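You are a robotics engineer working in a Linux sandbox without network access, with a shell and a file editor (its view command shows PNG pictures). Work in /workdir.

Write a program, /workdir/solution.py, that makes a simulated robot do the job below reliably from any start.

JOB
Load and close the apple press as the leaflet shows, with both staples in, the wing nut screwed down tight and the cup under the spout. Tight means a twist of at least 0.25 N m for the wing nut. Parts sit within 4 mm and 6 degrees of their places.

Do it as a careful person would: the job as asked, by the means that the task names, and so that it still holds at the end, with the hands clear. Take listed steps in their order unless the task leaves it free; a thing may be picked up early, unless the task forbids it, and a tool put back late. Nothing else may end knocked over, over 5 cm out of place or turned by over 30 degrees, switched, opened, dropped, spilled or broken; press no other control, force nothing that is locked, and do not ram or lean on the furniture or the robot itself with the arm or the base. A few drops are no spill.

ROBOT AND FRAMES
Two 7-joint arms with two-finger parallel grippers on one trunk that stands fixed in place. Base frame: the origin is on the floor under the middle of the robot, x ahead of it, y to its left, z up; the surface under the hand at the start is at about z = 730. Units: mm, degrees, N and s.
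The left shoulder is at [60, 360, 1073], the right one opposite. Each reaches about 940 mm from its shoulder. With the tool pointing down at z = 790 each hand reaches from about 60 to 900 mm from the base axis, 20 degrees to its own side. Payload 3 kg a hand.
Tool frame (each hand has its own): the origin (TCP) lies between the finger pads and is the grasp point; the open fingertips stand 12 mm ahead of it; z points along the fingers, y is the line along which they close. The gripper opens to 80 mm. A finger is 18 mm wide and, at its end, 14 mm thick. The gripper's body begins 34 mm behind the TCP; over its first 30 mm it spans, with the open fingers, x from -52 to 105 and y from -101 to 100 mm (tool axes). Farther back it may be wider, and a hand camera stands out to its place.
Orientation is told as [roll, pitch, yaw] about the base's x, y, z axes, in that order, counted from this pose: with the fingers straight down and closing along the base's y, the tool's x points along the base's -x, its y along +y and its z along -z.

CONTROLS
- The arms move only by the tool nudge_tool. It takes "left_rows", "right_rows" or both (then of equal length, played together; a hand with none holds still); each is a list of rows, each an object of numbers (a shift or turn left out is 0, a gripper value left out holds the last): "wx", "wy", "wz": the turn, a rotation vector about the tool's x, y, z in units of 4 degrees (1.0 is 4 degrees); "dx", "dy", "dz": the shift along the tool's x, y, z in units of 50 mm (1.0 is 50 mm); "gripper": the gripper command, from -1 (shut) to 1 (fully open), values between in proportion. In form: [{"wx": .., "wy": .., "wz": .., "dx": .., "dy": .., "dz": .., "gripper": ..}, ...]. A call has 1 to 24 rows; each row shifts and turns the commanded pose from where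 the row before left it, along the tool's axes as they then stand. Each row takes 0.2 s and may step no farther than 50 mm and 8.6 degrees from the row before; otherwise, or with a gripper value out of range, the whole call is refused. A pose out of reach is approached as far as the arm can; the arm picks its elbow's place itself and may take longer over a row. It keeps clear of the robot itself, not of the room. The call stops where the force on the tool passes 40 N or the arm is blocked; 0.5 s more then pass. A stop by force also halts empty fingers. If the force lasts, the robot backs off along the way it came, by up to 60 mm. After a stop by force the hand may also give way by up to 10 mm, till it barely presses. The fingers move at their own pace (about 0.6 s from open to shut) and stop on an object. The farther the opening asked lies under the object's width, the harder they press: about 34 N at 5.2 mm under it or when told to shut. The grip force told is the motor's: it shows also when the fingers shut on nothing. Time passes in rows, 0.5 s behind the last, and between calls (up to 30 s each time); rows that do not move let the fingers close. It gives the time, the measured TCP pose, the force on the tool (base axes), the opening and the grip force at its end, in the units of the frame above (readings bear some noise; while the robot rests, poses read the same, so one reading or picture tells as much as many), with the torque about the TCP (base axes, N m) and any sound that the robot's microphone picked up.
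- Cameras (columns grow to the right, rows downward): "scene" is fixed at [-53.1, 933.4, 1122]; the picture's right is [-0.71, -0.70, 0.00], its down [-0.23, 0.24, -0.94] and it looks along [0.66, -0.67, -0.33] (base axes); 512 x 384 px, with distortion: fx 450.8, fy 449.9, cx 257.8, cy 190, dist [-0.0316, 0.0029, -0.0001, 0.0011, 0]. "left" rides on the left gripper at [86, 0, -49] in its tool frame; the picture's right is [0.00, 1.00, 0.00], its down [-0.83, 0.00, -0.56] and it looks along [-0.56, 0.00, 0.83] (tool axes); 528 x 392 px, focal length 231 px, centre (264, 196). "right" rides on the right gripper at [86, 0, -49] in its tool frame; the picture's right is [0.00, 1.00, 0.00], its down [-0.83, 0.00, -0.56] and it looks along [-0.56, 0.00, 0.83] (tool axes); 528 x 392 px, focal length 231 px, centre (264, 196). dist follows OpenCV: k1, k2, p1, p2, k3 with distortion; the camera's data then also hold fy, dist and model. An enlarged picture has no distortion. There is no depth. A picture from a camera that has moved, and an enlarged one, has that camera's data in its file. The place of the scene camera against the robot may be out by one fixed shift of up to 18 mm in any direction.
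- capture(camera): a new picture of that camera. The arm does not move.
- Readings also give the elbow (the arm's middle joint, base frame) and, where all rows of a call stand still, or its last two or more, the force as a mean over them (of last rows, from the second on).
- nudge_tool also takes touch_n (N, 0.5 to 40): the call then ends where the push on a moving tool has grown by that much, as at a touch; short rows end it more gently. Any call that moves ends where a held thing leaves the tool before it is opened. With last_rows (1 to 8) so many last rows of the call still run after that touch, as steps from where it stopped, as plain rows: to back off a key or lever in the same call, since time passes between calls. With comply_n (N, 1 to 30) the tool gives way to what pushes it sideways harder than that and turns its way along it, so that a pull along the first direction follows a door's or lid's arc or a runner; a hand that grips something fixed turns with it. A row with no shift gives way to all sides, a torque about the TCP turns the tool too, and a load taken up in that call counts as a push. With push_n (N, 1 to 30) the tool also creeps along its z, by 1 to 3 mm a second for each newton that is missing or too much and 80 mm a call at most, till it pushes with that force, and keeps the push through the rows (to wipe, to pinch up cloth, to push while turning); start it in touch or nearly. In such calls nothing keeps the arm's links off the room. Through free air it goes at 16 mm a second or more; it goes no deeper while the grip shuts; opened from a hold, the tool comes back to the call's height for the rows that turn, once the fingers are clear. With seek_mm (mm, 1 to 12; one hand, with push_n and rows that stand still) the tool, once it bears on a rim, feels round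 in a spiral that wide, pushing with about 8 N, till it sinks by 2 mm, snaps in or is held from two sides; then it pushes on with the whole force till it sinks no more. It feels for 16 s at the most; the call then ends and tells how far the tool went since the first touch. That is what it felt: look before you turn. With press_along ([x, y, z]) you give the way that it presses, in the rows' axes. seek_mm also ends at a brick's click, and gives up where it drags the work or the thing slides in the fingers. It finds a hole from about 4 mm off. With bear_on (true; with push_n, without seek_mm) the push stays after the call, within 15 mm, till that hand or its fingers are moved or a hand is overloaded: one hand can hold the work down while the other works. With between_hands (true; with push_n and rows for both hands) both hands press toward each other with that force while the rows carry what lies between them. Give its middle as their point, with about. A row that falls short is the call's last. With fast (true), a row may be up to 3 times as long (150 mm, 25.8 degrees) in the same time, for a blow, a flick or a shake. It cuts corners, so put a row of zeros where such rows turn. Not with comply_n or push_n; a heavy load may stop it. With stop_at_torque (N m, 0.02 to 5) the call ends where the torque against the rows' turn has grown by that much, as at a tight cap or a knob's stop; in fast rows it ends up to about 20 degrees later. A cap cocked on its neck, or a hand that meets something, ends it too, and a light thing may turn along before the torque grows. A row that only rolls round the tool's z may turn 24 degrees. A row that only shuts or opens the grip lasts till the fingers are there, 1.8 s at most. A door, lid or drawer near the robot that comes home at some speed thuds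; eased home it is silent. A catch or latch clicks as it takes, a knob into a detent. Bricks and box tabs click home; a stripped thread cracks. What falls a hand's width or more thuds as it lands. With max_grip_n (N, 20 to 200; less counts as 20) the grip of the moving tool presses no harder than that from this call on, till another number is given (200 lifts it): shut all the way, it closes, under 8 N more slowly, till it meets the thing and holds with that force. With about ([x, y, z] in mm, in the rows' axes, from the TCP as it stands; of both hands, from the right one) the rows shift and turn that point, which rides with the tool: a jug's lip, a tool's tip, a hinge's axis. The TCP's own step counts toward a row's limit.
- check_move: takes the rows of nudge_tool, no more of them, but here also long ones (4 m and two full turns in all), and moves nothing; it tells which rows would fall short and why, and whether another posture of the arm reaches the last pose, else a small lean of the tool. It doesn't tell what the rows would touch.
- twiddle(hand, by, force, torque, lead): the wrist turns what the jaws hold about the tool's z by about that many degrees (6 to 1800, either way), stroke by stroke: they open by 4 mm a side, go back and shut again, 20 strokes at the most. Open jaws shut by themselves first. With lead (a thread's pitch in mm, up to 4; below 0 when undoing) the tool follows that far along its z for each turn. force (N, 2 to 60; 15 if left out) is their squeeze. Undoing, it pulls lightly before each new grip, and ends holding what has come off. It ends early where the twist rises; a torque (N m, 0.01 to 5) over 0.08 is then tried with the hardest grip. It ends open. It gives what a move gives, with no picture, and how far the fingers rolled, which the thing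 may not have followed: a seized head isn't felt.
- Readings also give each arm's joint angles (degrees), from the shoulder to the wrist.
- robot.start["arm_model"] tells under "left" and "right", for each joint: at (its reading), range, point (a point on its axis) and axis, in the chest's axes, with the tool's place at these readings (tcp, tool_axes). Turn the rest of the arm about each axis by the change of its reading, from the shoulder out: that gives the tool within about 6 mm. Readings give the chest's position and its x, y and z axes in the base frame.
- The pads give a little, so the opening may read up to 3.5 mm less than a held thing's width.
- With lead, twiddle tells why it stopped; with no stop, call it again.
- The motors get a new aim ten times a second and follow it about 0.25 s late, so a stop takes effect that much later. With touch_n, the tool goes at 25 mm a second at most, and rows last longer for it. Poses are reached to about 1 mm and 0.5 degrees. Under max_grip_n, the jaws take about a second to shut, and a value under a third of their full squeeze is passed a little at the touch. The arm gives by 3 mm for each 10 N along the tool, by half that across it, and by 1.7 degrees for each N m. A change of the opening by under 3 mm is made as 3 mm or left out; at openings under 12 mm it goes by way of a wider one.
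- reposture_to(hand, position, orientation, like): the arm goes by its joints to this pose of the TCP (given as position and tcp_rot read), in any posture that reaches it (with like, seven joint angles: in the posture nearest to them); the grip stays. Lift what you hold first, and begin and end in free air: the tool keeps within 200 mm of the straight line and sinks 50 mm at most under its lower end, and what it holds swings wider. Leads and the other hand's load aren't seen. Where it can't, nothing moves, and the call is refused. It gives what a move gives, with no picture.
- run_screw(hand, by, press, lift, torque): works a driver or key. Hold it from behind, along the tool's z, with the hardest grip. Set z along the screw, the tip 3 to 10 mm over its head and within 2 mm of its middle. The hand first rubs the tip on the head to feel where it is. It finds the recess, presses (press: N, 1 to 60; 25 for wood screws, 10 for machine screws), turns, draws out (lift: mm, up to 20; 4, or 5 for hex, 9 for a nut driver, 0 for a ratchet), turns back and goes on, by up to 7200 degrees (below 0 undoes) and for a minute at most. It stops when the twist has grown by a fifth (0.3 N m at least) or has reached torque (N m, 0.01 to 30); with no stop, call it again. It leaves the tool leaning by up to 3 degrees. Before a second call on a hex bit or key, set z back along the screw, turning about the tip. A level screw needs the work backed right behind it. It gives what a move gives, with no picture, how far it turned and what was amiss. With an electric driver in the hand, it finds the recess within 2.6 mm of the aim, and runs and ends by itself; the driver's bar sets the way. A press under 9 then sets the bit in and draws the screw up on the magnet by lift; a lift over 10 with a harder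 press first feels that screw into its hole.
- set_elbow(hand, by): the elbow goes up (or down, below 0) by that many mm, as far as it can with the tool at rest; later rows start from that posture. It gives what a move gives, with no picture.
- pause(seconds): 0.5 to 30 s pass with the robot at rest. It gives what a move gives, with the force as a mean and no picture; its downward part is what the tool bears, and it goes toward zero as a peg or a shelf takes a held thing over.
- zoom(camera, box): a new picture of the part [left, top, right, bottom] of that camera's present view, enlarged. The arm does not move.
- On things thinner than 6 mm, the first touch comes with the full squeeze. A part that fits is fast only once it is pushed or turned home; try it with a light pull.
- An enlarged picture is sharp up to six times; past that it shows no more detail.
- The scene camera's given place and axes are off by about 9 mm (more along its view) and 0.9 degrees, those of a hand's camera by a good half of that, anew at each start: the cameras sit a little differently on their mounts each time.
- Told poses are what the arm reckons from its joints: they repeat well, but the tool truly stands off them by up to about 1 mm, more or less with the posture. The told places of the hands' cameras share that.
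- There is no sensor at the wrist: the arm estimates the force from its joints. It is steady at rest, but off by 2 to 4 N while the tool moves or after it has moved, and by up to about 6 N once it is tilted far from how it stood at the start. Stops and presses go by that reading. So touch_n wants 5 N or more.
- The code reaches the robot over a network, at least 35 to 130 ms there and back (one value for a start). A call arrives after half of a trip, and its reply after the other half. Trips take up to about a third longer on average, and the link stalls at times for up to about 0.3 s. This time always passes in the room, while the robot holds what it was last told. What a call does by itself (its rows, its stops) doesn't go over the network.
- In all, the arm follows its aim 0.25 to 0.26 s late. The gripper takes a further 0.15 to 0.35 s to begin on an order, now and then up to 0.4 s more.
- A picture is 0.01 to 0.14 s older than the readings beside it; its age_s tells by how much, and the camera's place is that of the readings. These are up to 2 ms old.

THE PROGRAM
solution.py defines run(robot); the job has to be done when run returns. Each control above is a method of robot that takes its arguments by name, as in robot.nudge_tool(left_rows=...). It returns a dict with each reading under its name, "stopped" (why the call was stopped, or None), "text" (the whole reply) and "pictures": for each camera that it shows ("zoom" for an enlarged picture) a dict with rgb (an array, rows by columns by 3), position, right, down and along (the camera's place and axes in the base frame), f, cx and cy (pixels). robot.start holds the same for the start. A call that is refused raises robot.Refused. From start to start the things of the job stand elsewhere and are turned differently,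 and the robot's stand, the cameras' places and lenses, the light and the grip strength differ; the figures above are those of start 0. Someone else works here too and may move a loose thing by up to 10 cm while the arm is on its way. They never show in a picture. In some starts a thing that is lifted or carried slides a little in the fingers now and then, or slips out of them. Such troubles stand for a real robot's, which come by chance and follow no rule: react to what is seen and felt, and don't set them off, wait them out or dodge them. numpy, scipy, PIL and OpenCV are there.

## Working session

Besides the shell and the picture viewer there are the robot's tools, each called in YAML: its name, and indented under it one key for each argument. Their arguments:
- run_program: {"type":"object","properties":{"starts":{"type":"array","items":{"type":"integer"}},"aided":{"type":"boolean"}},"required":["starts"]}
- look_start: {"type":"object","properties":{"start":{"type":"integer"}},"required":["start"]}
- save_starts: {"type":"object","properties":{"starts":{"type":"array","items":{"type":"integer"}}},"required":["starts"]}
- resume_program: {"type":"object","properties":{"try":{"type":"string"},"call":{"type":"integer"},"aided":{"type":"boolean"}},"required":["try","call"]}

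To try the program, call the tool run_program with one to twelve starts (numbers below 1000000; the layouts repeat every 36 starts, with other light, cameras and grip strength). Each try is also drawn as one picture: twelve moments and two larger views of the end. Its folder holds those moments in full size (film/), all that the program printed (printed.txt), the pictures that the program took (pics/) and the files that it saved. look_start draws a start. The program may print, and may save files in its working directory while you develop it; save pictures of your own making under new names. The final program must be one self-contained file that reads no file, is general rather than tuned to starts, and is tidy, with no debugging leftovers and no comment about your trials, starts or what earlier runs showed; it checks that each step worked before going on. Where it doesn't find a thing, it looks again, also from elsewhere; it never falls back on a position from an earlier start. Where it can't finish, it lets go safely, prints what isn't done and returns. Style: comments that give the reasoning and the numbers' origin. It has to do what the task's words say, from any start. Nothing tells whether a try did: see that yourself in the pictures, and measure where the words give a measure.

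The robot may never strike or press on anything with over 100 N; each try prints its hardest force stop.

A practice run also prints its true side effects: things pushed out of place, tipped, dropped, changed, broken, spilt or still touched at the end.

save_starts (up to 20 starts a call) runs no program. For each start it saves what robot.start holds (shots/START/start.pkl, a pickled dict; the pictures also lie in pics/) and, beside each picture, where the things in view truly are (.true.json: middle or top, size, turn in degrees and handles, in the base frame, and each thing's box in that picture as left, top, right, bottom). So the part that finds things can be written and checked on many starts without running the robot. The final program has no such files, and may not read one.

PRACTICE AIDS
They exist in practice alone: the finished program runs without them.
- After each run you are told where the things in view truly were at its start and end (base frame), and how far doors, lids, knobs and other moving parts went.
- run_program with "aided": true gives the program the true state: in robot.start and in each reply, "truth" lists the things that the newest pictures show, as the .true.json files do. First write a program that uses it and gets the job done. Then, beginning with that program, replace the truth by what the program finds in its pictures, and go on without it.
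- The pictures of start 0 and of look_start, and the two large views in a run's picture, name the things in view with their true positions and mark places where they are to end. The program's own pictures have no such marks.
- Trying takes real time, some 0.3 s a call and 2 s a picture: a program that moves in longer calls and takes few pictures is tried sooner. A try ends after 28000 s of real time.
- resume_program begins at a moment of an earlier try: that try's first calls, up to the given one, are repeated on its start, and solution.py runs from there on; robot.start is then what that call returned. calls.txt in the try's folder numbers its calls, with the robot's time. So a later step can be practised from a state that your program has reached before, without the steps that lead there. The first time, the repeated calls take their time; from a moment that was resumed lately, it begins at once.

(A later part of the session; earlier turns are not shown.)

View /workdir/tmp/a.png

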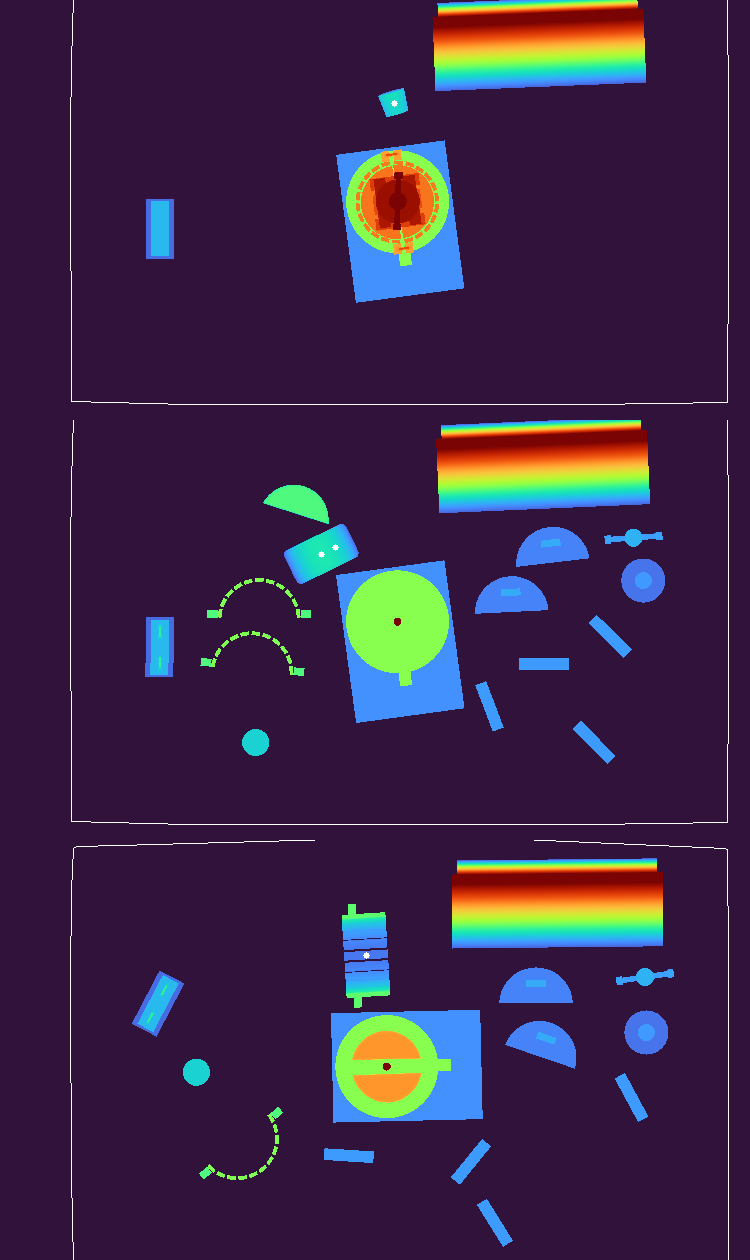

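```bash
cd /workdir && ls dev dev/src && wc -l dev/src/*.py
```

```text
dev:
__pycache__
am.py
build.sh
cfg.py
cfg2.py
cfg3.py
cfg4.py
cfg5.py
cfg6.py
cfg7.py
dev.py
e1.py
exp.py
exp_hand.py
geo.py
lay.py
lib0.py
logs.py
meas.py
phys.py
press.py
res.py
shapefit.py
solution_v10.py
solution_v11.py
solution_v8.py
solution_v9.py
src
src_v1
src_v10
src_v11
src_v11b
src_v2
src_v3
src_v4
src_v5
src_v6
src_v7
src_v8
src_v9
sv.py
x.py
x2.py
x3.py
x4.py
x_scoop.py

dev/src:
10_geometry.py
20_parts.py
30_planning.py
40_hands.py
50_vision.py
60_job.py
   229 dev/src/10_geometry.py
   400 dev/src/20_parts.py
   632 dev/src/30_planning.py
   180 dev/src/40_hands.py
   461 dev/src/50_vision.py
   651 dev/src/60_job.py
  2553 total
```

```bash
cd /workdir && diff -r dev/src_v11 dev/src
```

```text
diff -r dev/src_v11/10_geometry.py dev/src/10_geometry.py
32a33
> UP = (0.0, 0.0, 1.0)
diff -r dev/src_v11/20_parts.py dev/src/20_parts.py
123a124
>     way is the direction in which the fingers leave the part as it lies; they come in along the same line.
126c127
<     def __init__(self, x, y, tip, heading, lean, width, cost=0.0, roll=0.0, skew=0.0, exact=True, slant=0.0):
---
>     def __init__(self, x, y, tip, heading, lean, width, cost=0.0, roll=0.0, skew=0.0, exact=True, slant=0.0, way=UP):
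130c131
<         self.width, self.lean, self.roll, self.skew, self.rest = width, lean, roll, skew, None
---
>         self.width, self.lean, self.roll, self.skew, self.way, self.rest = width, lean, roll, skew, way, None
134a136,143
>     def way_out(self, pose):
>         """The way in the base frame, for a part at this pose; it tilts along if that lies askew."""
>         return (pose @ inv(self.rest.frame))[:3, :3] @ self.way
> 
>     def before(self, pose, distance):
>         """The tool's frame this far before it gets to a part at this pose."""
>         return shifted(pose @ self.tool, *distance * self.way_out(pose))
> 
161a171,179
> def arch_grips():
>     # Arch up, its weight would twist it out of a grip on a lug. So one finger goes in under the arch, from an open
>     # end, and the pads take the last two staves at their seam, which slants by 17 degrees. The more the hand leans,
>     # the deeper the pads get before its body meets the arch; at the half's top end the lug is in their way.
>     for side, (lean, depth) in itertools.product((1, -1), ((35, 1), (45, 7))):
>         yield Grip(73.9 * side, -depth, 9, 90, lean, 9, (7 - depth) / 6, slant=-17 * side, way=(0, 0.9, 0.44))
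>         yield Grip(73.9 * side, -BASKET_HEIGHT, 9, -90, lean, 9, 2, slant=17 * side, way=(0, -0.9, 0.44))
> 
> 
276c294
<               ((90, 0, 0), 360, (10, 74), pinches([(HOLE_X + 1, -66), (-HOLE_X - 1, -66)], 2, 0, 16)),
---
>               ((90, 0, 0), 360, (10, 74), arch_grips()),
315,319d332
< 
<     @property
<     def up(self):
<         """The direction that would be vertical if it lay level."""
<         return (self.pose @ inv(self.rest.frame))[:3, 2]
diff -r dev/src_v11/30_planning.py dev/src/30_planning.py
135c135
<     """The heights of all things over a grid. Grips come and go vertically, so this is all they need."""
---
>     """The heights of all things over a grid. Most grips come and go vertically, so this is all they need."""
391c391
<                     tools.append([shifted(pose @ choice[1].tool, z=z) for z in (0, HOVER)])
---
>                     tools.append([choice[1].before(pose, far) for far in (0, HOVER)])
399,408c399,406
<         """Like takes, for a part where it lies. If that is askew, the hand comes in along the part's own vertical."""
<         if not part.askew:
<             return self.takes([part.pose], choices, Relief(things))[0]
<         alone = Thing(part.kind, part.rest.at(0, 0, TABLE + 200, 0))
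<         own = Relief([alone])
<         choices = [choice for choice in choices if self.opening(alone.pose, choice[1], own)]
<         poses = [shifted(part.pose, *far * part.up) for far in np.linspace(0, APPROACH, 4)]
<         takes, *above = self.takes(poses, choices, Relief(besides(things, part)))
<         return {choice: take for choice, take in takes.items()
<                 if all(choice in others and others[choice][0] >= take[0] for others in above)}
---
>         """Like takes, for a part where it lies."""
>         if part.askew or any(grip.way != UP for _, grip in choices):
>             # Its own relief would bar a slanting way in. So that is left out, and tried as if the part lay level.
>             level_part = Thing(part.kind, part.rest.at(0, 0, TABLE + 200, 0))
>             own, things = Relief([level_part]), besides(things, part)
>             choices = [(hand, grip) for hand, grip in choices
>                        if grip.way != UP or self.opening(level_part.pose, grip, own)]
>         return self.takes([part.pose], choices, Relief(things))[0]
412a411
>         steps = 1 if grip.way_out(pose)[2] > 0.9999 else 4  # a slanting way in is tried step by step
415c414
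<             cost = relief.crowding(pose @ grip.tool, opening)
---
>             cost = max(relief.crowding(grip.before(pose, HOVER * k / 3), opening) for k in range(steps))
449c448,449
<                 tried += [replace(plan, cost=plan.cost + cost, path=[shifted(take, z=HOVER), take, *path])
---
>                 hover = plan.grip.before(plan.thing.pose, HOVER)
>                 tried += [replace(plan, cost=plan.cost + cost, path=[hover, take, *path])
494a495,502
>     def retakes(self, thing, poses, relief, table):
>         """What the best grip would cost with the thing at each of the poses."""
>         costs = []
>         for pose, takes in zip(poses, self.takes(poses, thing.rest.choices, relief)):
>             useful = self.flips(Thing(PLATE, pose), takes, relief, table) if thing.rest is PLATE.rests[1] else takes
>             costs.append(min((takes[choice][1] for choice in useful), default=np.inf))
>         return costs
> 
502c510
<         moves = [(k, shifted(thing.pose, *ways[k] * far)) for k, far in itertools.product(range(12), (30, 60, 100))
---
>         moves = [(k, shifted(thing.pose, *ways[k] * far)) for k in range(12) for far in (30, 60, 100, 150, 200)
506,509c514,518
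<         retakes = self.takes([pose for _, pose in moves], thing.rest.choices, relief)
<         if thing.rest is PLATE.rests[1]:
<             retakes = [{choice: found[choice] for choice in self.flips(Thing(PLATE, pose), found, relief, table)}
<                        for (_, pose), found in zip(moves, retakes)]
---
>         # It may lag behind the fingers; if no grip fits 14 mm short of the goal, a second drag is likely.
>         retakes = self.retakes(thing, [pose for _, pose in moves], relief, table)
>         short = self.retakes(thing, [shifted(pose, *-14 * ways[k]) for k, pose in moves], relief, table)
>         later = [DETOUR * (3 + thing.detours) + min(far + DETOUR, max(far, near)) + apart(thing.pose, pose)[0] / 100
>                  for (_, pose), far, near in zip(moves, retakes, short)]
517c526
<             grips = [Grip(*spot[:2], top + 1, heading, lean, 0, norm(spot - middle) / 30)
---
>             grips = [Grip(*spot[:2], top + 3, heading, lean, 0, norm(spot - middle) / 30)
522,523c531,532
<             goals = [(Drag(pose), DETOUR * (3 + thing.detours) + min(cost for _, cost in found.values()))
<                      for (k, pose), found in zip(moves, retakes) if found and ahead[k] > FRICTION * (top - TABLE)]
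---
>             goals = [(Drag(pose), cost) for (k, pose), cost in zip(moves, later)
>                      if np.isfinite(cost) and ahead[k] > FRICTION * (top - TABLE)]
565,568c574,580
<             tools = (backed(meeting.at() @ grip.tool, back)
<                      for grip in (choice[1], meeting.grip) for back in (0, WAIT / 2))
<             if len(found.get(choice, [])) < 2 and relief.clearance(tools, HOUSING_POINTS, 16).min() > 25:
<                 found.setdefault(choice, []).append((meeting, costs[index]))
---
>             # The wrist may not get from the grip to a meeting, so those that are kept are turned well apart.
>             kept = found.get(choice, [])
>             if len(kept) < 4 and all(apart(meeting.at(), other.at())[1] > 40 for other, _ in kept):
>                 tools = (backed(meeting.at() @ grip.tool, back)
>                          for grip in (choice[1], meeting.grip) for back in (0, WAIT / 2))
>                 if relief.clearance(tools, HOUSING_POINTS, 16).min() > 25:
>                     found[choice] = kept + [(meeting, costs[index])]
diff -r dev/src_v11/40_hands.py dev/src/40_hands.py
42a43
>         self.way_out = np.array(UP)  # for the empty fingers, from where they stand
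142a144
>         self.way_out = np.array(UP)
diff -r dev/src_v11/60_job.py dev/src/60_job.py
318c318,319
<         hand.move(shifted(thing.pose @ grip.tool, *APPROACH * thing.up))
---
>         hand.way_out = grip.way_out(thing.pose)
>         hand.move(grip.before(thing.pose, APPROACH))
439c440
<         hand.move(shifted(hand.pose, z=HOVER / 2), step=10.0)
---
>         hand.move(shifted(hand.pose, *HOVER / 2 * hand.grip.way_out(pose)), step=10.0)
589c590,591
<                 hand.feel(shifted(hand.pose, z=HOVER), step=10.0, touch=15.0)
---
>                 hand.feel(shifted(hand.pose, *HOVER * hand.way_out), step=10.0, touch=15.0)
>                 hand.way_out = np.array(UP)
```

```bash
cd /workdir && cat dev/src/30_planning.py | sed -n 125,632p
```

```text
        pull = wrist * (np.clip(norm(wrist), 330, 520) / norm(wrist) - 1)  # the elbow is half bent there
        return shifted(at_height(pose, TABLE + SCREW_TOP + 110), *pull)

    def ahead(self, pose):
        """The frame swung about the shoulder till the wrist is straight ahead of it, well away from the trunk."""
        x, y, _ = pose[:3, 3] - WRIST * pose[:3, 2] - self.shoulder
        return upright(*self.shoulder, -np.degrees(np.arctan2(y, x))) @ frame(-self.shoulder) @ pose


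class Relief:
    """The heights of all things over a grid. Most grips come and go vertically, so this is all they need."""

    CELL = 2.0
    CORNER = np.array([-200.0, -1100.0])  # the grid covers what the hands reach in front of the robot
    SHAPE = (750, 1250)

    def __init__(self, things):
        self.heights = np.full(self.SHAPE, TABLE, np.float32)
        self.grown = {}
        for thing in things:
            for solid in thing.kind.shape.solids:
                self.add(solid, thing.pose)
        self.tree = cKDTree(np.vstack([np.zeros((0, 3))] + [apply(thing.pose, thing.kind.points) for thing in things]))

    def add(self, solid, pose):
        cells = (apply(pose, solid.corners)[:, :2] - self.CORNER) / self.CELL
        low = np.clip(np.floor(cells.min(0)).astype(int), 0, self.SHAPE)
        high = np.clip(np.ceil(cells.max(0)).astype(int) + 1, 0, self.SHAPE)
        grid = np.mgrid[low[0]:high[0], low[1]:high[1]].transpose(1, 2, 0) * self.CELL + self.CORNER
        planes = solid.planes @ inv(pose)
        level = -(grid @ planes[:, :2].T + planes[:, 3]) / (planes[:, 2] + 1e-9)
        top, bottom = level[..., planes[:, 2] >= -1e-9].min(-1), level[..., planes[:, 2] < -1e-9].max(-1)
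        patch = self.heights[low[0]:high[0], low[1]:high[1]]
        np.maximum(patch, np.where(top >= bottom, top, 0), out=patch, casting="unsafe")

    def distance(self, points):
        """How far the points are from the table or the nearest thing."""
        return np.minimum(self.tree.query(points, distance_upper_bound=2 * BULK)[0], points[..., 2] - TABLE)

    def under(self, points, margin):
        """The greatest height within margin of each point, sideways."""
        if margin not in self.grown:
            size = 2 * int(round(margin / self.CELL)) + 1
            self.grown[margin] = cv2.dilate(self.heights, cv2.getStructuringElement(cv2.MORPH_ELLIPSE, (size, size)))
        cells = np.clip(np.rint((points[..., :2] - self.CORNER) / self.CELL), 0, np.subtract(self.SHAPE, 1)).astype(int)
        return self.grown[margin][cells[..., 0], cells[..., 1]]

    def clearance(self, poses, points, margin):
        """For each pose, how high its points stay above all that is within margin of them sideways."""
        clouds = (apply(pose, points) for pose in poses)
        return np.array([(cloud[:, 2] - self.under(cloud, margin)).min() for cloud in clouds])

    def crowding(self, tool, opening):
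        """0 where the hand has ample room, more where it has little, infinite where it does not fit.

        Things are measured to about 1 mm and the arm adds as much, so less room than that costs the most.
        """
        if (self.clearance([tool], finger_points(opening), 0)[0] < 0.5
                or self.clearance([tool], HOUSING_POINTS, 2)[0] < 2):
            return np.inf
        tight = [self.clearance([tool], finger_points(opening), 2)[0] < 0.5,
                 self.clearance([tool], finger_points(opening), 4)[0] < 0.5,
                 self.clearance([tool], HOUSING_POINTS, 6)[0] < 4,
                 self.clearance([tool], HOUSING_POINTS, 12)[0] < 4]
        return float(np.dot(tight, [1.0, 0.5, 1.0, 0.4]))


# ---------------------------------------------------------------- planning a transfer

HOVER = 60.0  # the look before a grip is taken from this far above it
APPROACH = 50.0  # and the hand feels its way in from this far
LIFT = 40.0  # a part is lifted straight by this much; that draws a staple out of its holder
RELEASE = 8.0  # the jaws open by this much to let go
OPENINGS = (26.0, 12.0)  # and by this much more than the part's width to take it
DETOUR = 2.5  # the cost of putting a part down on the way, on the scale of strain and crowding
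AWKWARD = 6.5  # a detour is weighed once the straight transfer costs more than this
DESPERATE = 16.0  # and dragging once that does too
FRICTION = 0.45  # of wood or cloth on a table top
MEETING_POINTS = ((490, -60, TABLE + 180), (490, -30, TABLE + 280), (490, 0, TABLE + 380))  # both arms reach here
WAIT = 220.0  # the hands wait this far back from where they meet
# A way at best stays above the tallest loose part wherever that may stand. For more cost it
# goes as high as the screw, for the forearm's sake, or hugs the table, for the reach's.
FLOORS = ((TABLE + BASKET_HEIGHT, 0.0), (TABLE + SCREW_TOP, 0.3), (TABLE, 0.8))


class Goal:
    """A pose for a part and the way in to it: on the table, or at a place, riding with the stand."""

    def __init__(self, pose, place=None, stand=None):
        self.own, self.place, self.stand = pose, place, stand
        self.entry, self.rise, self.fall = (place.entry, place.rise, place.fall) if place else ((0, 0), LIFT, 0.0)

    def at(self, x=0.0, y=0.0, z=0.0):
        return (self.stand.pose if self.place else np.eye(4)) @ shifted(self.own, x, y, z)

    def above(self):
        return self.at(z=self.rise)

    def outside(self):
        return self.at(*self.entry, self.rise)

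    def crowding(self, grip, relief):
        """The worst crowding of the hand where it lets go and on its level way in."""
        cost = relief.crowding(self.at(z=self.fall) @ grip.tool, min(grip.span + RELEASE, 80))
        for share in np.linspace(1, 0, int(norm(self.entry) / 8), endpoint=False):
            if np.isfinite(cost):
                tool = self.at(*share * np.array(self.entry), self.rise) @ grip.tool
                cost = max(cost, relief.crowding(tool, grip.span))
        return cost

    def paths(self, start, grip, load, relief):
        """The tool's paths from a grip at start to the release, with their costs."""
        for way, cost in ways_over(relief, shifted(start, z=LIFT), self.outside() @ grip.tool, load):
            yield [*way, self.above() @ grip.tool, self.at() @ grip.tool], cost


class Drag(Goal):
    """A pose to which a part is drawn over the table, by shut fingers that bear on its top."""

    def paths(self, start, grip, load, relief):
        path = [between(start, self.at() @ grip.tool, share) for share in np.linspace(0.1, 1, 10)]
        if all(np.isfinite(relief.crowding(tool, 0)) for tool in path):
            yield path, 0.0


class Flip(Goal):
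    """A pose to which the plate is rolled over, held by its rim, if it lies upside down."""

    def way(self, start):
        """Under the rim, over the top with the disc hanging 12 mm clear, and down till its far rim meets the table."""
        ahead = facing(start)
        under = shifted(start, *14 * ahead)
        across = (self.own[:3, 3] + 36 * ahead - under[:3, 3]) * [1, 1, 0]  # the plate ends 36 mm behind the TCP
        over = []
        for share in np.linspace(0, 1, 9):
            # The far rim hangs 95 mm from the TCP, which starts 45 mm above the table.
            up = 95 * np.cos(np.radians(SCOOP * (1 - 2 * share))) + 12 - 45
            roll = rot(2 * SCOOP * share * np.cross(ahead, [0, 0, -1]))
            over.append(frame(under[:3, 3] + share * across + [0, 0, up], roll @ start[:3, :3]))
        return [under, *over, shifted(over[-1], z=-12)]

    def paths(self, start, grip, load, relief):
        yield self.way(start), 0.0


class Meeting(Goal):
    """A pose in the air at which the other hand takes a part over, to carry it onward to a goal or the table."""

    def __init__(self, pose, giving, hand, grip, onward):
        super().__init__(pose)
        self.hand, self.grip, self.onward = hand, grip, onward
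        self.back = -WAIT * (pose @ giving.tool)[:3, 2]

    def above(self):
        return self.at(*self.back / 2)

    def outside(self):
        return self.at(*self.back)


@dataclass
class Plan:
    """One transfer: a hand takes a thing with a grip and carries it to a goal."""

    hand: str
    thing: Thing
    grip: Grip
    opening: float
    goal: Goal
    cost: float
    strain: float = 0.0
    joints: np.ndarray = None  # at the start of the path
    path: list = None  # of the tool, from above the grip to the release


def ways_over(relief, start, end, load):
    """Ways up, across and down again, with their costs.

    They turn either way round and keep the hand and the points of its load 16 mm clear of all things.
    """
    points = np.vstack([HOUSING_POINTS, load])
    short = yaw_of(frame(axes=end[:3, :3] @ start[:3, :3].T))
    for turn in [short] + [short - np.sign(short) * 360] * int(abs(short) > 25):
        rest = frame(end[:3, 3], rot([0, 0, -turn]) @ end[:3, :3])
        line = [between(start, rest, share) for share in np.linspace(0, 1, 49)]
        line = [frame(pose[:3, 3], rot([0, 0, k / 48 * turn]) @ pose[:3, :3]) for k, pose in enumerate(line)]
        gaps = relief.clearance(line, points, 16)
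        lowest = np.array([(points @ pose[2, :3]).min() + pose[2, 3] for pose in line])
        for floor, cost in FLOORS:
            heights = np.array(line)[:, 2, 3] + np.maximum(16 - np.minimum(gaps, lowest - floor), 0)
            # Every fourth frame is kept, as high as its neighbours need; the way does not dip in between.
            knots = np.maximum(np.array(line)[::4, 2, 3],
                               maximum_filter1d(np.where(heights > np.array(line)[:, 2, 3], heights, 0), 9)[::4])
            hump = np.minimum(np.maximum.accumulate(knots), np.maximum.accumulate(knots[::-1])[::-1])
            way = [at_height(pose, z) for pose, z in zip(line[::4], hump)]
            yield [between(start, way[0], 0.5), *way, between(way[-1], end, 0.5), end], cost + abs(turn) / 360


def load_of(kind, held, width):
    """The points of the fingers and of what they hold, in the tool's frame."""
    return np.vstack([apply(held, kind.points), finger_points(width)])


def backed(tool, distance):
    return tool @ frame((0, 0, -distance))


def hands_clash(first, first_width, second, second_width, margin):
    """Whether two hands on one part come within margin of each other, also while one opens and backs away."""
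    near = HOUSING_POINTS[HOUSING_POINTS[:, 2] > -130]
    for still, still_width, moving, width in ((first, first_width, second, second_width),
                                              (second, second_width, first, first_width)):
        for back, extra in ((0, 0), (0, OPENINGS[1]), (12, OPENINGS[1]), (30, OPENINGS[1]), (60, OPENINGS[1])):
            points = apply(inv(still) @ backed(moving, back), np.vstack([near, finger_points(width + extra)]))
            if in_hand(points, still_width, margin).any():
                return True
    return False


@cache
def go_together(giving, taking):
    return not hands_clash(giving.tool, giving.width, taking.tool, taking.width, 5.0)


class Planner:
    """Picks hand, grip and way. A choice is a pair of a hand and a grip."""

    def __init__(self, arms):
        self.arms = arms

    def choose(self, things, parts, goals, table):
        """Plans that bring one of the parts to one of the goals, or a stage towards it."""
        kind = parts[0].kind
        direct = self.gives(goals, kind.upright.choices, Relief(besides(things, *parts)))
        plans, stages = [], {}
        for part in parts:
            relief = Relief(besides(things, part))
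            takes = {(hand, grip): take for (hand, grip), take in self.takes_of(part, part.rest.choices, things).items()
                     if not grip.skew or relief.clearance([grip.swung(part.pose)], kind.points, 4)[0] > -1}
            gives = direct if part.rest is kind.upright else self.meetings(part, direct, relief)
            plans += self.route(self.pair(part, takes, gives or self.flips(part, takes, relief, table)), relief)
            stages[part] = takes, gives, relief
        if min((plan.cost for plan in plans), default=np.inf) > AWKWARD:
            plans += [plan for part in parts for plan in self.via_table(part, *stages[part], table)]
        if direct and min((plan.cost for plan in plans), default=np.inf) > DESPERATE:
            plans += [plan for part in parts for plan in self.drags(part, things, stages[part][2], table)]
        return plans

    def strains(self, choices, tools, relief):
        """For each choice, the worst strain among its tool frames."""
        strains = np.full(len(choices), np.inf)
        for hand, arm in self.arms.items():
            own = [i for i, choice in enumerate(choices) if choice[0] == hand]
            if own:
                _, each = arm.solve(np.concatenate([tools[i] for i in own]), relief)
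                strains[own] = each.reshape(len(own), -1).max(1)
        return strains

    def takes(self, poses, choices, relief):
        """For a part at each of the poses, {choice: (opening, cost)} of the choices that fit."""
        options, tools = [], []
        for index, pose in enumerate(poses):
            fits = {grip: self.opening(pose, grip, relief) for grip in {grip: None for _, grip in choices}}
            for choice in choices:
                if fits[choice[1]]:
                    options.append((index, choice, *fits[choice[1]]))
                    tools.append([choice[1].before(pose, far) for far in (0, HOVER)])
        found, strains = [{} for _ in poses], self.strains([option[1] for option in options], tools, relief)
        for (index, choice, opening, cost), strain in zip(options, strains):
            if np.isfinite(strain):
                found[index][choice] = opening, cost + strain
        return found

    def takes_of(self, part, choices, things):
        """Like takes, for a part where it lies."""
        if part.askew or any(grip.way != UP for _, grip in choices):
            # Its own relief would bar a slanting way in. So that is left out, and tried as if the part lay level.
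            level_part = Thing(part.kind, part.rest.at(0, 0, TABLE + 200, 0))
            own, things = Relief([level_part]), besides(things, part)
            choices = [(hand, grip) for hand, grip in choices
                       if grip.way != UP or self.opening(level_part.pose, grip, own)]
        return self.takes([part.pose], choices, Relief(things))[0]

    @staticmethod
    def opening(pose, grip, relief):
        """The widest opening with which the grip fits, and its cost; None if it does not fit."""
        steps = 1 if grip.way_out(pose)[2] > 0.9999 else 4  # a slanting way in is tried step by step
        for extra in OPENINGS:
            opening = min(80.0, grip.span + extra) if grip.width else 0.0
            cost = max(relief.crowding(grip.before(pose, HOVER * k / 3), opening) for k in range(steps))
            if np.isfinite(cost):
                return opening, grip.cost + cost + (OPENINGS[0] - extra) / 20
        return None

    def gives(self, goals, choices, relief):
        """{choice: [(goal, cost)]} of the choices that can put a part down at one of the goals."""
        options, tools = [], []
        for goal in goals:
            fits = {grip: goal.crowding(grip, relief) for grip in {grip: None for _, grip in choices}
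                    if grip.exact or not goal.place}
            for choice in choices:
                if np.isfinite(fits.get(choice[1], np.inf)):
                    options.append((choice, goal, fits[choice[1]]))
                    tools.append([goal.at() @ choice[1].tool, shifted(goal.outside() @ choice[1].tool, z=20)])
        found, strains = {}, self.strains([option[0] for option in options], tools, relief)
        for (choice, goal, cost), strain in zip(options, strains):
            if np.isfinite(strain):
                found.setdefault(choice, []).append((goal, cost + strain))
        return found

    @staticmethod
    def pair(thing, takes, gives):
        return [Plan(choice[0], thing, choice[1], opening, goal, cost + more)
                for choice, (opening, cost) in takes.items() for goal, more in gives.get(choice, [])]

    def route(self, plans, relief, tries=20):
        """Those of the cheapest plans for one thing whose whole path the arm can follow."""
        routed = []
        for hand, arm in self.arms.items():
            tried = []
            for plan in sorted((plan for plan in plans if plan.hand == hand), key=lambda plan: plan.cost)[:tries]:
                take = plan.thing.pose @ plan.grip.tool
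                load = load_of(plan.thing.kind, inv(plan.grip.tool), plan.grip.span)
                hover = plan.grip.before(plan.thing.pose, HOVER)
                tried += [replace(plan, cost=plan.cost + cost, path=[hover, take, *path])
                          for path, cost in plan.goal.paths(take, plan.grip, load, relief)]
            if tried:
                starts, _ = arm.solve([plan.path[0] for plan in tried], relief)
                strains = arm.follow(starts, [plan.path for plan in tried], relief)[1].max(1)
                routed += [replace(plan, joints=start, strain=strain, cost=plan.cost + strain)
                           for plan, start, strain in zip(tried, starts, strains) if np.isfinite(strain)]
        return routed

    def via_table(self, thing, takes, gives, relief, table):
        """The first legs of transfers in which the thing is put down on a free spot and taken anew."""
        onward = {choice: min(cost for _, cost in found) for choice, found in gives.items()}
        first = best_choices({choice: cost for choice, (_, cost) in takes.items()})
        goals, later = table_goals(thing.kind, thing.rest, relief, table), {}
        for goal, retakes in zip(goals, self.takes([goal.at() for goal in goals], best_choices(onward), relief)):
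            if thing.rest is STAPLE.upright:
                later[goal] = 4 * DETOUR  # it falls over there, and has to be handed over
            elif retakes:
                second_leg = min(cost + onward[choice] for choice, (_, cost) in retakes.items())
                later[goal] = DETOUR * (1 + thing.detours) + second_leg
        plans = self.pair(thing, takes, self.gives(list(later), first, relief))
        return self.route([replace(plan, cost=plan.cost + later[plan.goal]) for plan in plans], relief)

    def aside(self, things, thing, table):
        """Plans that put a thing down on a free spot."""
        relief = Relief(besides(things, thing))
        takes = self.takes_of(thing, thing.rest.choices, things)
        first = best_choices({choice: cost for choice, (_, cost) in takes.items()})
        gives = self.gives(table_goals(thing.kind, thing.rest, relief, table), first, relief)
        return self.route(self.pair(thing, takes, self.flips(thing, takes, relief, table) or gives), relief)

    @staticmethod
    def flips(thing, takes, relief, table):
        """Like gives, for the plate upside down. It comes to lie where it was, or further back where there is room."""
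        found = {}
        for choice, back in itertools.product(takes if thing.rest is PLATE.rests[1] else (), (0, 70, 140)):
            start = thing.pose @ choice[1].tool
            # As its rim rises, the closing finger first slides it ahead by up to 28 mm.
            swept = [shifted(thing.pose, *far * facing(start)) for far in range(28, -back - 1, -14)]
            goal = Flip(upright(*swept[-1][:3, 3] - [0, 0, PLATE_HEIGHT], 0))
            if (min(on_table(table, pose[:3, 3]) for pose in swept) > PLATE.shape.radius
                    and relief.clearance(swept, PLATE.points, 2).min() > -1
                    and all(np.isfinite(relief.crowding(tool, 80)) for tool in goal.way(start))):
                found.setdefault(choice, []).append((goal, DETOUR + back / 70))
        return found

    def retakes(self, thing, poses, relief, table):
        """What the best grip would cost with the thing at each of the poses."""
        costs = []
        for pose, takes in zip(poses, self.takes(poses, thing.rest.choices, relief)):
            useful = self.flips(Thing(PLATE, pose), takes, relief, table) if thing.rest is PLATE.rests[1] else takes
            costs.append(min((takes[choice][1] for choice in useful), default=np.inf))
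        return costs

    def drags(self, thing, things, relief, table):
        """Plans that draw a thing over the table to where a grip fits it."""
        shape, middle = thing.kind.shape, thing.middle()
        corners = apply(thing.pose, shape.corners)
        length = max((thing.pose[:3, :3] * np.ptp(shape.corners, axis=0)).T * [1, 1, 0], key=norm)
        ways = np.array([rot([0, 0, turn]) @ length for turn in range(0, 360, 30)]) / norm(length)
        # The first 15 mm are not checked: the thing may touch what it has come to lie against.
        moves = [(k, shifted(thing.pose, *ways[k] * far)) for k in range(12) for far in (30, 60, 100, 150, 200)
                 if relief.clearance([shifted(thing.pose, *ways[k] * step) for step in range(15, far + 10, 10)],
                                     thing.kind.points, 2).min() > -1
                 and on_table(table, middle + ways[k] * far) > shape.radius]
        # It may lag behind the fingers; if no grip fits 14 mm short of the goal, a second drag is likely.
        retakes = self.retakes(thing, [pose for _, pose in moves], relief, table)
        short = self.retakes(thing, [shifted(pose, *-14 * ways[k]) for k, pose in moves], relief, table)
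        later = [DETOUR * (3 + thing.detours) + min(far + DETOUR, max(far, near)) + apart(thing.pose, pose)[0] / 100
                 for (_, pose), far, near in zip(moves, retakes, short)]
        foot, plans = corners[corners[:, 2] < corners[:, 2].min() + 8], []
        for spot in middle + np.outer([0, 0.3, -0.3], length):
            top = Relief([thing]).under(spot, 10)
            # It tips unless its foot reaches ahead of the push and its weight by the friction times the height.
            ahead = ((foot - (2 * spot + middle) / 3) @ ways.T).max(0)
            if ahead.min() <= 0:
                continue
            grips = [Grip(*spot[:2], top + 3, heading, lean, 0, norm(spot - middle) / 30)
                     for heading, lean in itertools.product(range(0, 360, 30), (0, -20, 20, -40, 40))]
            for grip in grips:
                grip.tool, grip.rest = inv(thing.pose) @ grip.tool, thing.rest
            takes = self.takes_of(thing, list(itertools.product(HANDS, grips)), things)
            goals = [(Drag(pose), cost) for (k, pose), cost in zip(moves, later)
                     if np.isfinite(cost) and ahead[k] > FRICTION * (top - TABLE)]
            plans += self.pair(thing, takes, dict.fromkeys(takes, goals))
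        return self.route(plans, relief, tries=100)

    def free_spot(self, hand, grip, thing, relief, table):
        """A goal on the table for a thing that is held already; a little above it if the hand does not get so low."""
        goals = table_goals(thing.kind, grip.rest, relief, table)
        for height in (0, 10, 20, 30):
            for found in self.gives([Goal(goal.at(z=height)) for goal in goals], [(hand, grip)], relief).values():
                # A way of 300 mm, or a turn of 120 degrees, costs 1.
                costs = {goal: cost + np.dot(apart(goal.at(), thing.pose), [1 / 300, 1 / 120]) for goal, cost in found}
                return min(costs, key=costs.get)
        raise Trouble(f"there is no room to put the {thing.kind.name} down", thing)

    def meetings(self, part, direct, relief):
        """Like gives, for a part that has tipped over.

        One hand cannot right it so near the table. So it hands the part over in the air, and
        the other takes it with a grip for the upright part: at best one that reaches a goal directly.
        """
        alone = Thing(part.kind, upright(0, 0, TABLE + 200, 0))
        onward, own = {}, Relief([alone])
        for hand, grip in part.kind.upright.choices:
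            leads_on = (hand, grip) in direct or part.kind is not STAPLE  # a staple does not stand on the table
            if grip.exact and leads_on and self.opening(alone.pose, grip, own):
                goal, cost = min(direct.get((hand, grip), [(None, DETOUR + 3)]), key=lambda option: option[1])
                onward[hand, grip] = goal, grip.cost + cost
        ranked, options = sorted(onward, key=lambda choice: onward[choice][1]), []
        for hand, grip in (choice for choice in part.rest.choices if choice[1].exact):
            takers = (other for other in ranked if other[0] != hand and go_together(grip, other[1]))
            for taker in itertools.islice(takers, 3):
                goal, cost = onward[taker]
                options += [((hand, grip), Meeting(pose, grip, *taker, goal), cost + (pose[2, 3] - TABLE) / 250)
                            for pose in meeting_poses(**{hand: grip.tool, taker[0]: taker[1].tool})]
        costs = np.array([cost for _, _, cost in options])
        for choices in ([choice for choice, _, _ in options],
                        [(meeting.hand, meeting.grip) for _, meeting, _ in options]):
            tools = [meeting.at() @ grip.tool for (_, meeting, _), (_, grip) in zip(options, choices)]
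            costs += self.strains(choices, [[tool, backed(tool, WAIT)] for tool in tools], relief)
        found = {}
        for index in np.argsort(costs)[:np.isfinite(costs).sum()]:
            choice, meeting, _ = options[index]
            # The wrist may not get from the grip to a meeting, so those that are kept are turned well apart.
            kept = found.get(choice, [])
            if len(kept) < 4 and all(apart(meeting.at(), other.at())[1] > 40 for other, _ in kept):
                tools = (backed(meeting.at() @ grip.tool, back)
                         for grip in (choice[1], meeting.grip) for back in (0, WAIT / 2))
                if relief.clearance(tools, HOUSING_POINTS, 16).min() > 25:
                    found[choice] = kept + [(meeting, costs[index])]
        return found

    def viewpoints(self, point, relief, count=4):
        """A hand, and frames from which its camera sees the point from sides that differ."""
        tools = [frame(point, tool_axes(heading, lean)) @ frame(-CAMERA[:3, 3] - distance * SIGHT)
                 for heading, lean, distance in itertools.product(range(-180, 180, 30), (0, -18, 25), (250, 340))]
        tools = np.array(tools)[relief.clearance(tools, np.vstack([HOUSING_POINTS, finger_points(80)]), 16) > 40]
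        sights, tours = tools[:, :3, :3] @ SIGHT, []
        for hand, arm in self.arms.items():
            costs = arm.solve(tools, relief)[1] + norm(tools[:, :3, 3] - point, axis=1) / 100
            chosen, total = [], 0.0
            while len(chosen) < count and np.isfinite(costs).any():
                chosen.append(costs.argmin())
                total += costs.min()
                # A view from within some 25 degrees of a chosen one adds little.
                costs = costs + 8 * np.exp(-(norm(sights - sights[chosen[-1]], axis=1) / 0.45) ** 2)
            tours.append((total if chosen else np.inf, hand, sorted(set(chosen))))
        _, hand, chosen = min(tours)
        return hand, tools[chosen]


def meeting_poses(left, right):
    """Poses for a part at which two hands, given in its frame, come from their own sides."""
    across = Rotation.align_vectors([[0, 1, 0]], [right[:3, 2] - left[:3, 2]])[0].as_matrix()
    for spin, point in itertools.product(range(0, 360, 30), MEETING_POINTS):
        axes = rot([0, spin, 0]) @ across
        if axes[2] @ left[:3, 2] < 0.1:
            yield frame(point, axes) @ frame(-(left[:3, 3] + right[:3, 3]) / 2)


def on_table(table, point):
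    """How far the point lies within the table's outline."""
    return cv2.pointPolygonTest(np.float32(table), point[:2], True)


def best_choices(costs, count=6):
    """The cheapest few choices of each hand."""
    ranked = sorted(costs, key=costs.get)
    return [choice for hand in HANDS for choice in [choice for choice in ranked if choice[0] == hand][:count]]


def table_goals(kind, rest, relief, table, count=20):
    """Goals all ways round on spots within the table's outline, spread out and with the most room."""
    free, radius = np.zeros(Relief.SHAPE, np.uint8), kind.shape.radius
    cv2.fillConvexPoly(free, np.int32((table - Relief.CORNER) / Relief.CELL)[:, ::-1].copy(), 1)
    room = cv2.distanceTransform(free * (relief.heights <= TABLE), cv2.DIST_L2, 5) * Relief.CELL
    room, spots = np.minimum(room, radius + 90), []  # that much is enough for the gripper's body all round
    while len(spots) < count and room.max() > radius + 12:
        i, j = np.unravel_index(room.argmax(), room.shape)
        spots.append(np.array([i, j]) * Relief.CELL + Relief.CORNER)
        cv2.circle(room, (int(j), int(i)), int(110 / Relief.CELL), 0, -1)
    return [Goal(rest.at(*spot, TABLE, yaw)) for spot in spots for yaw in range(0, rest.period or 30, 30)]
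```

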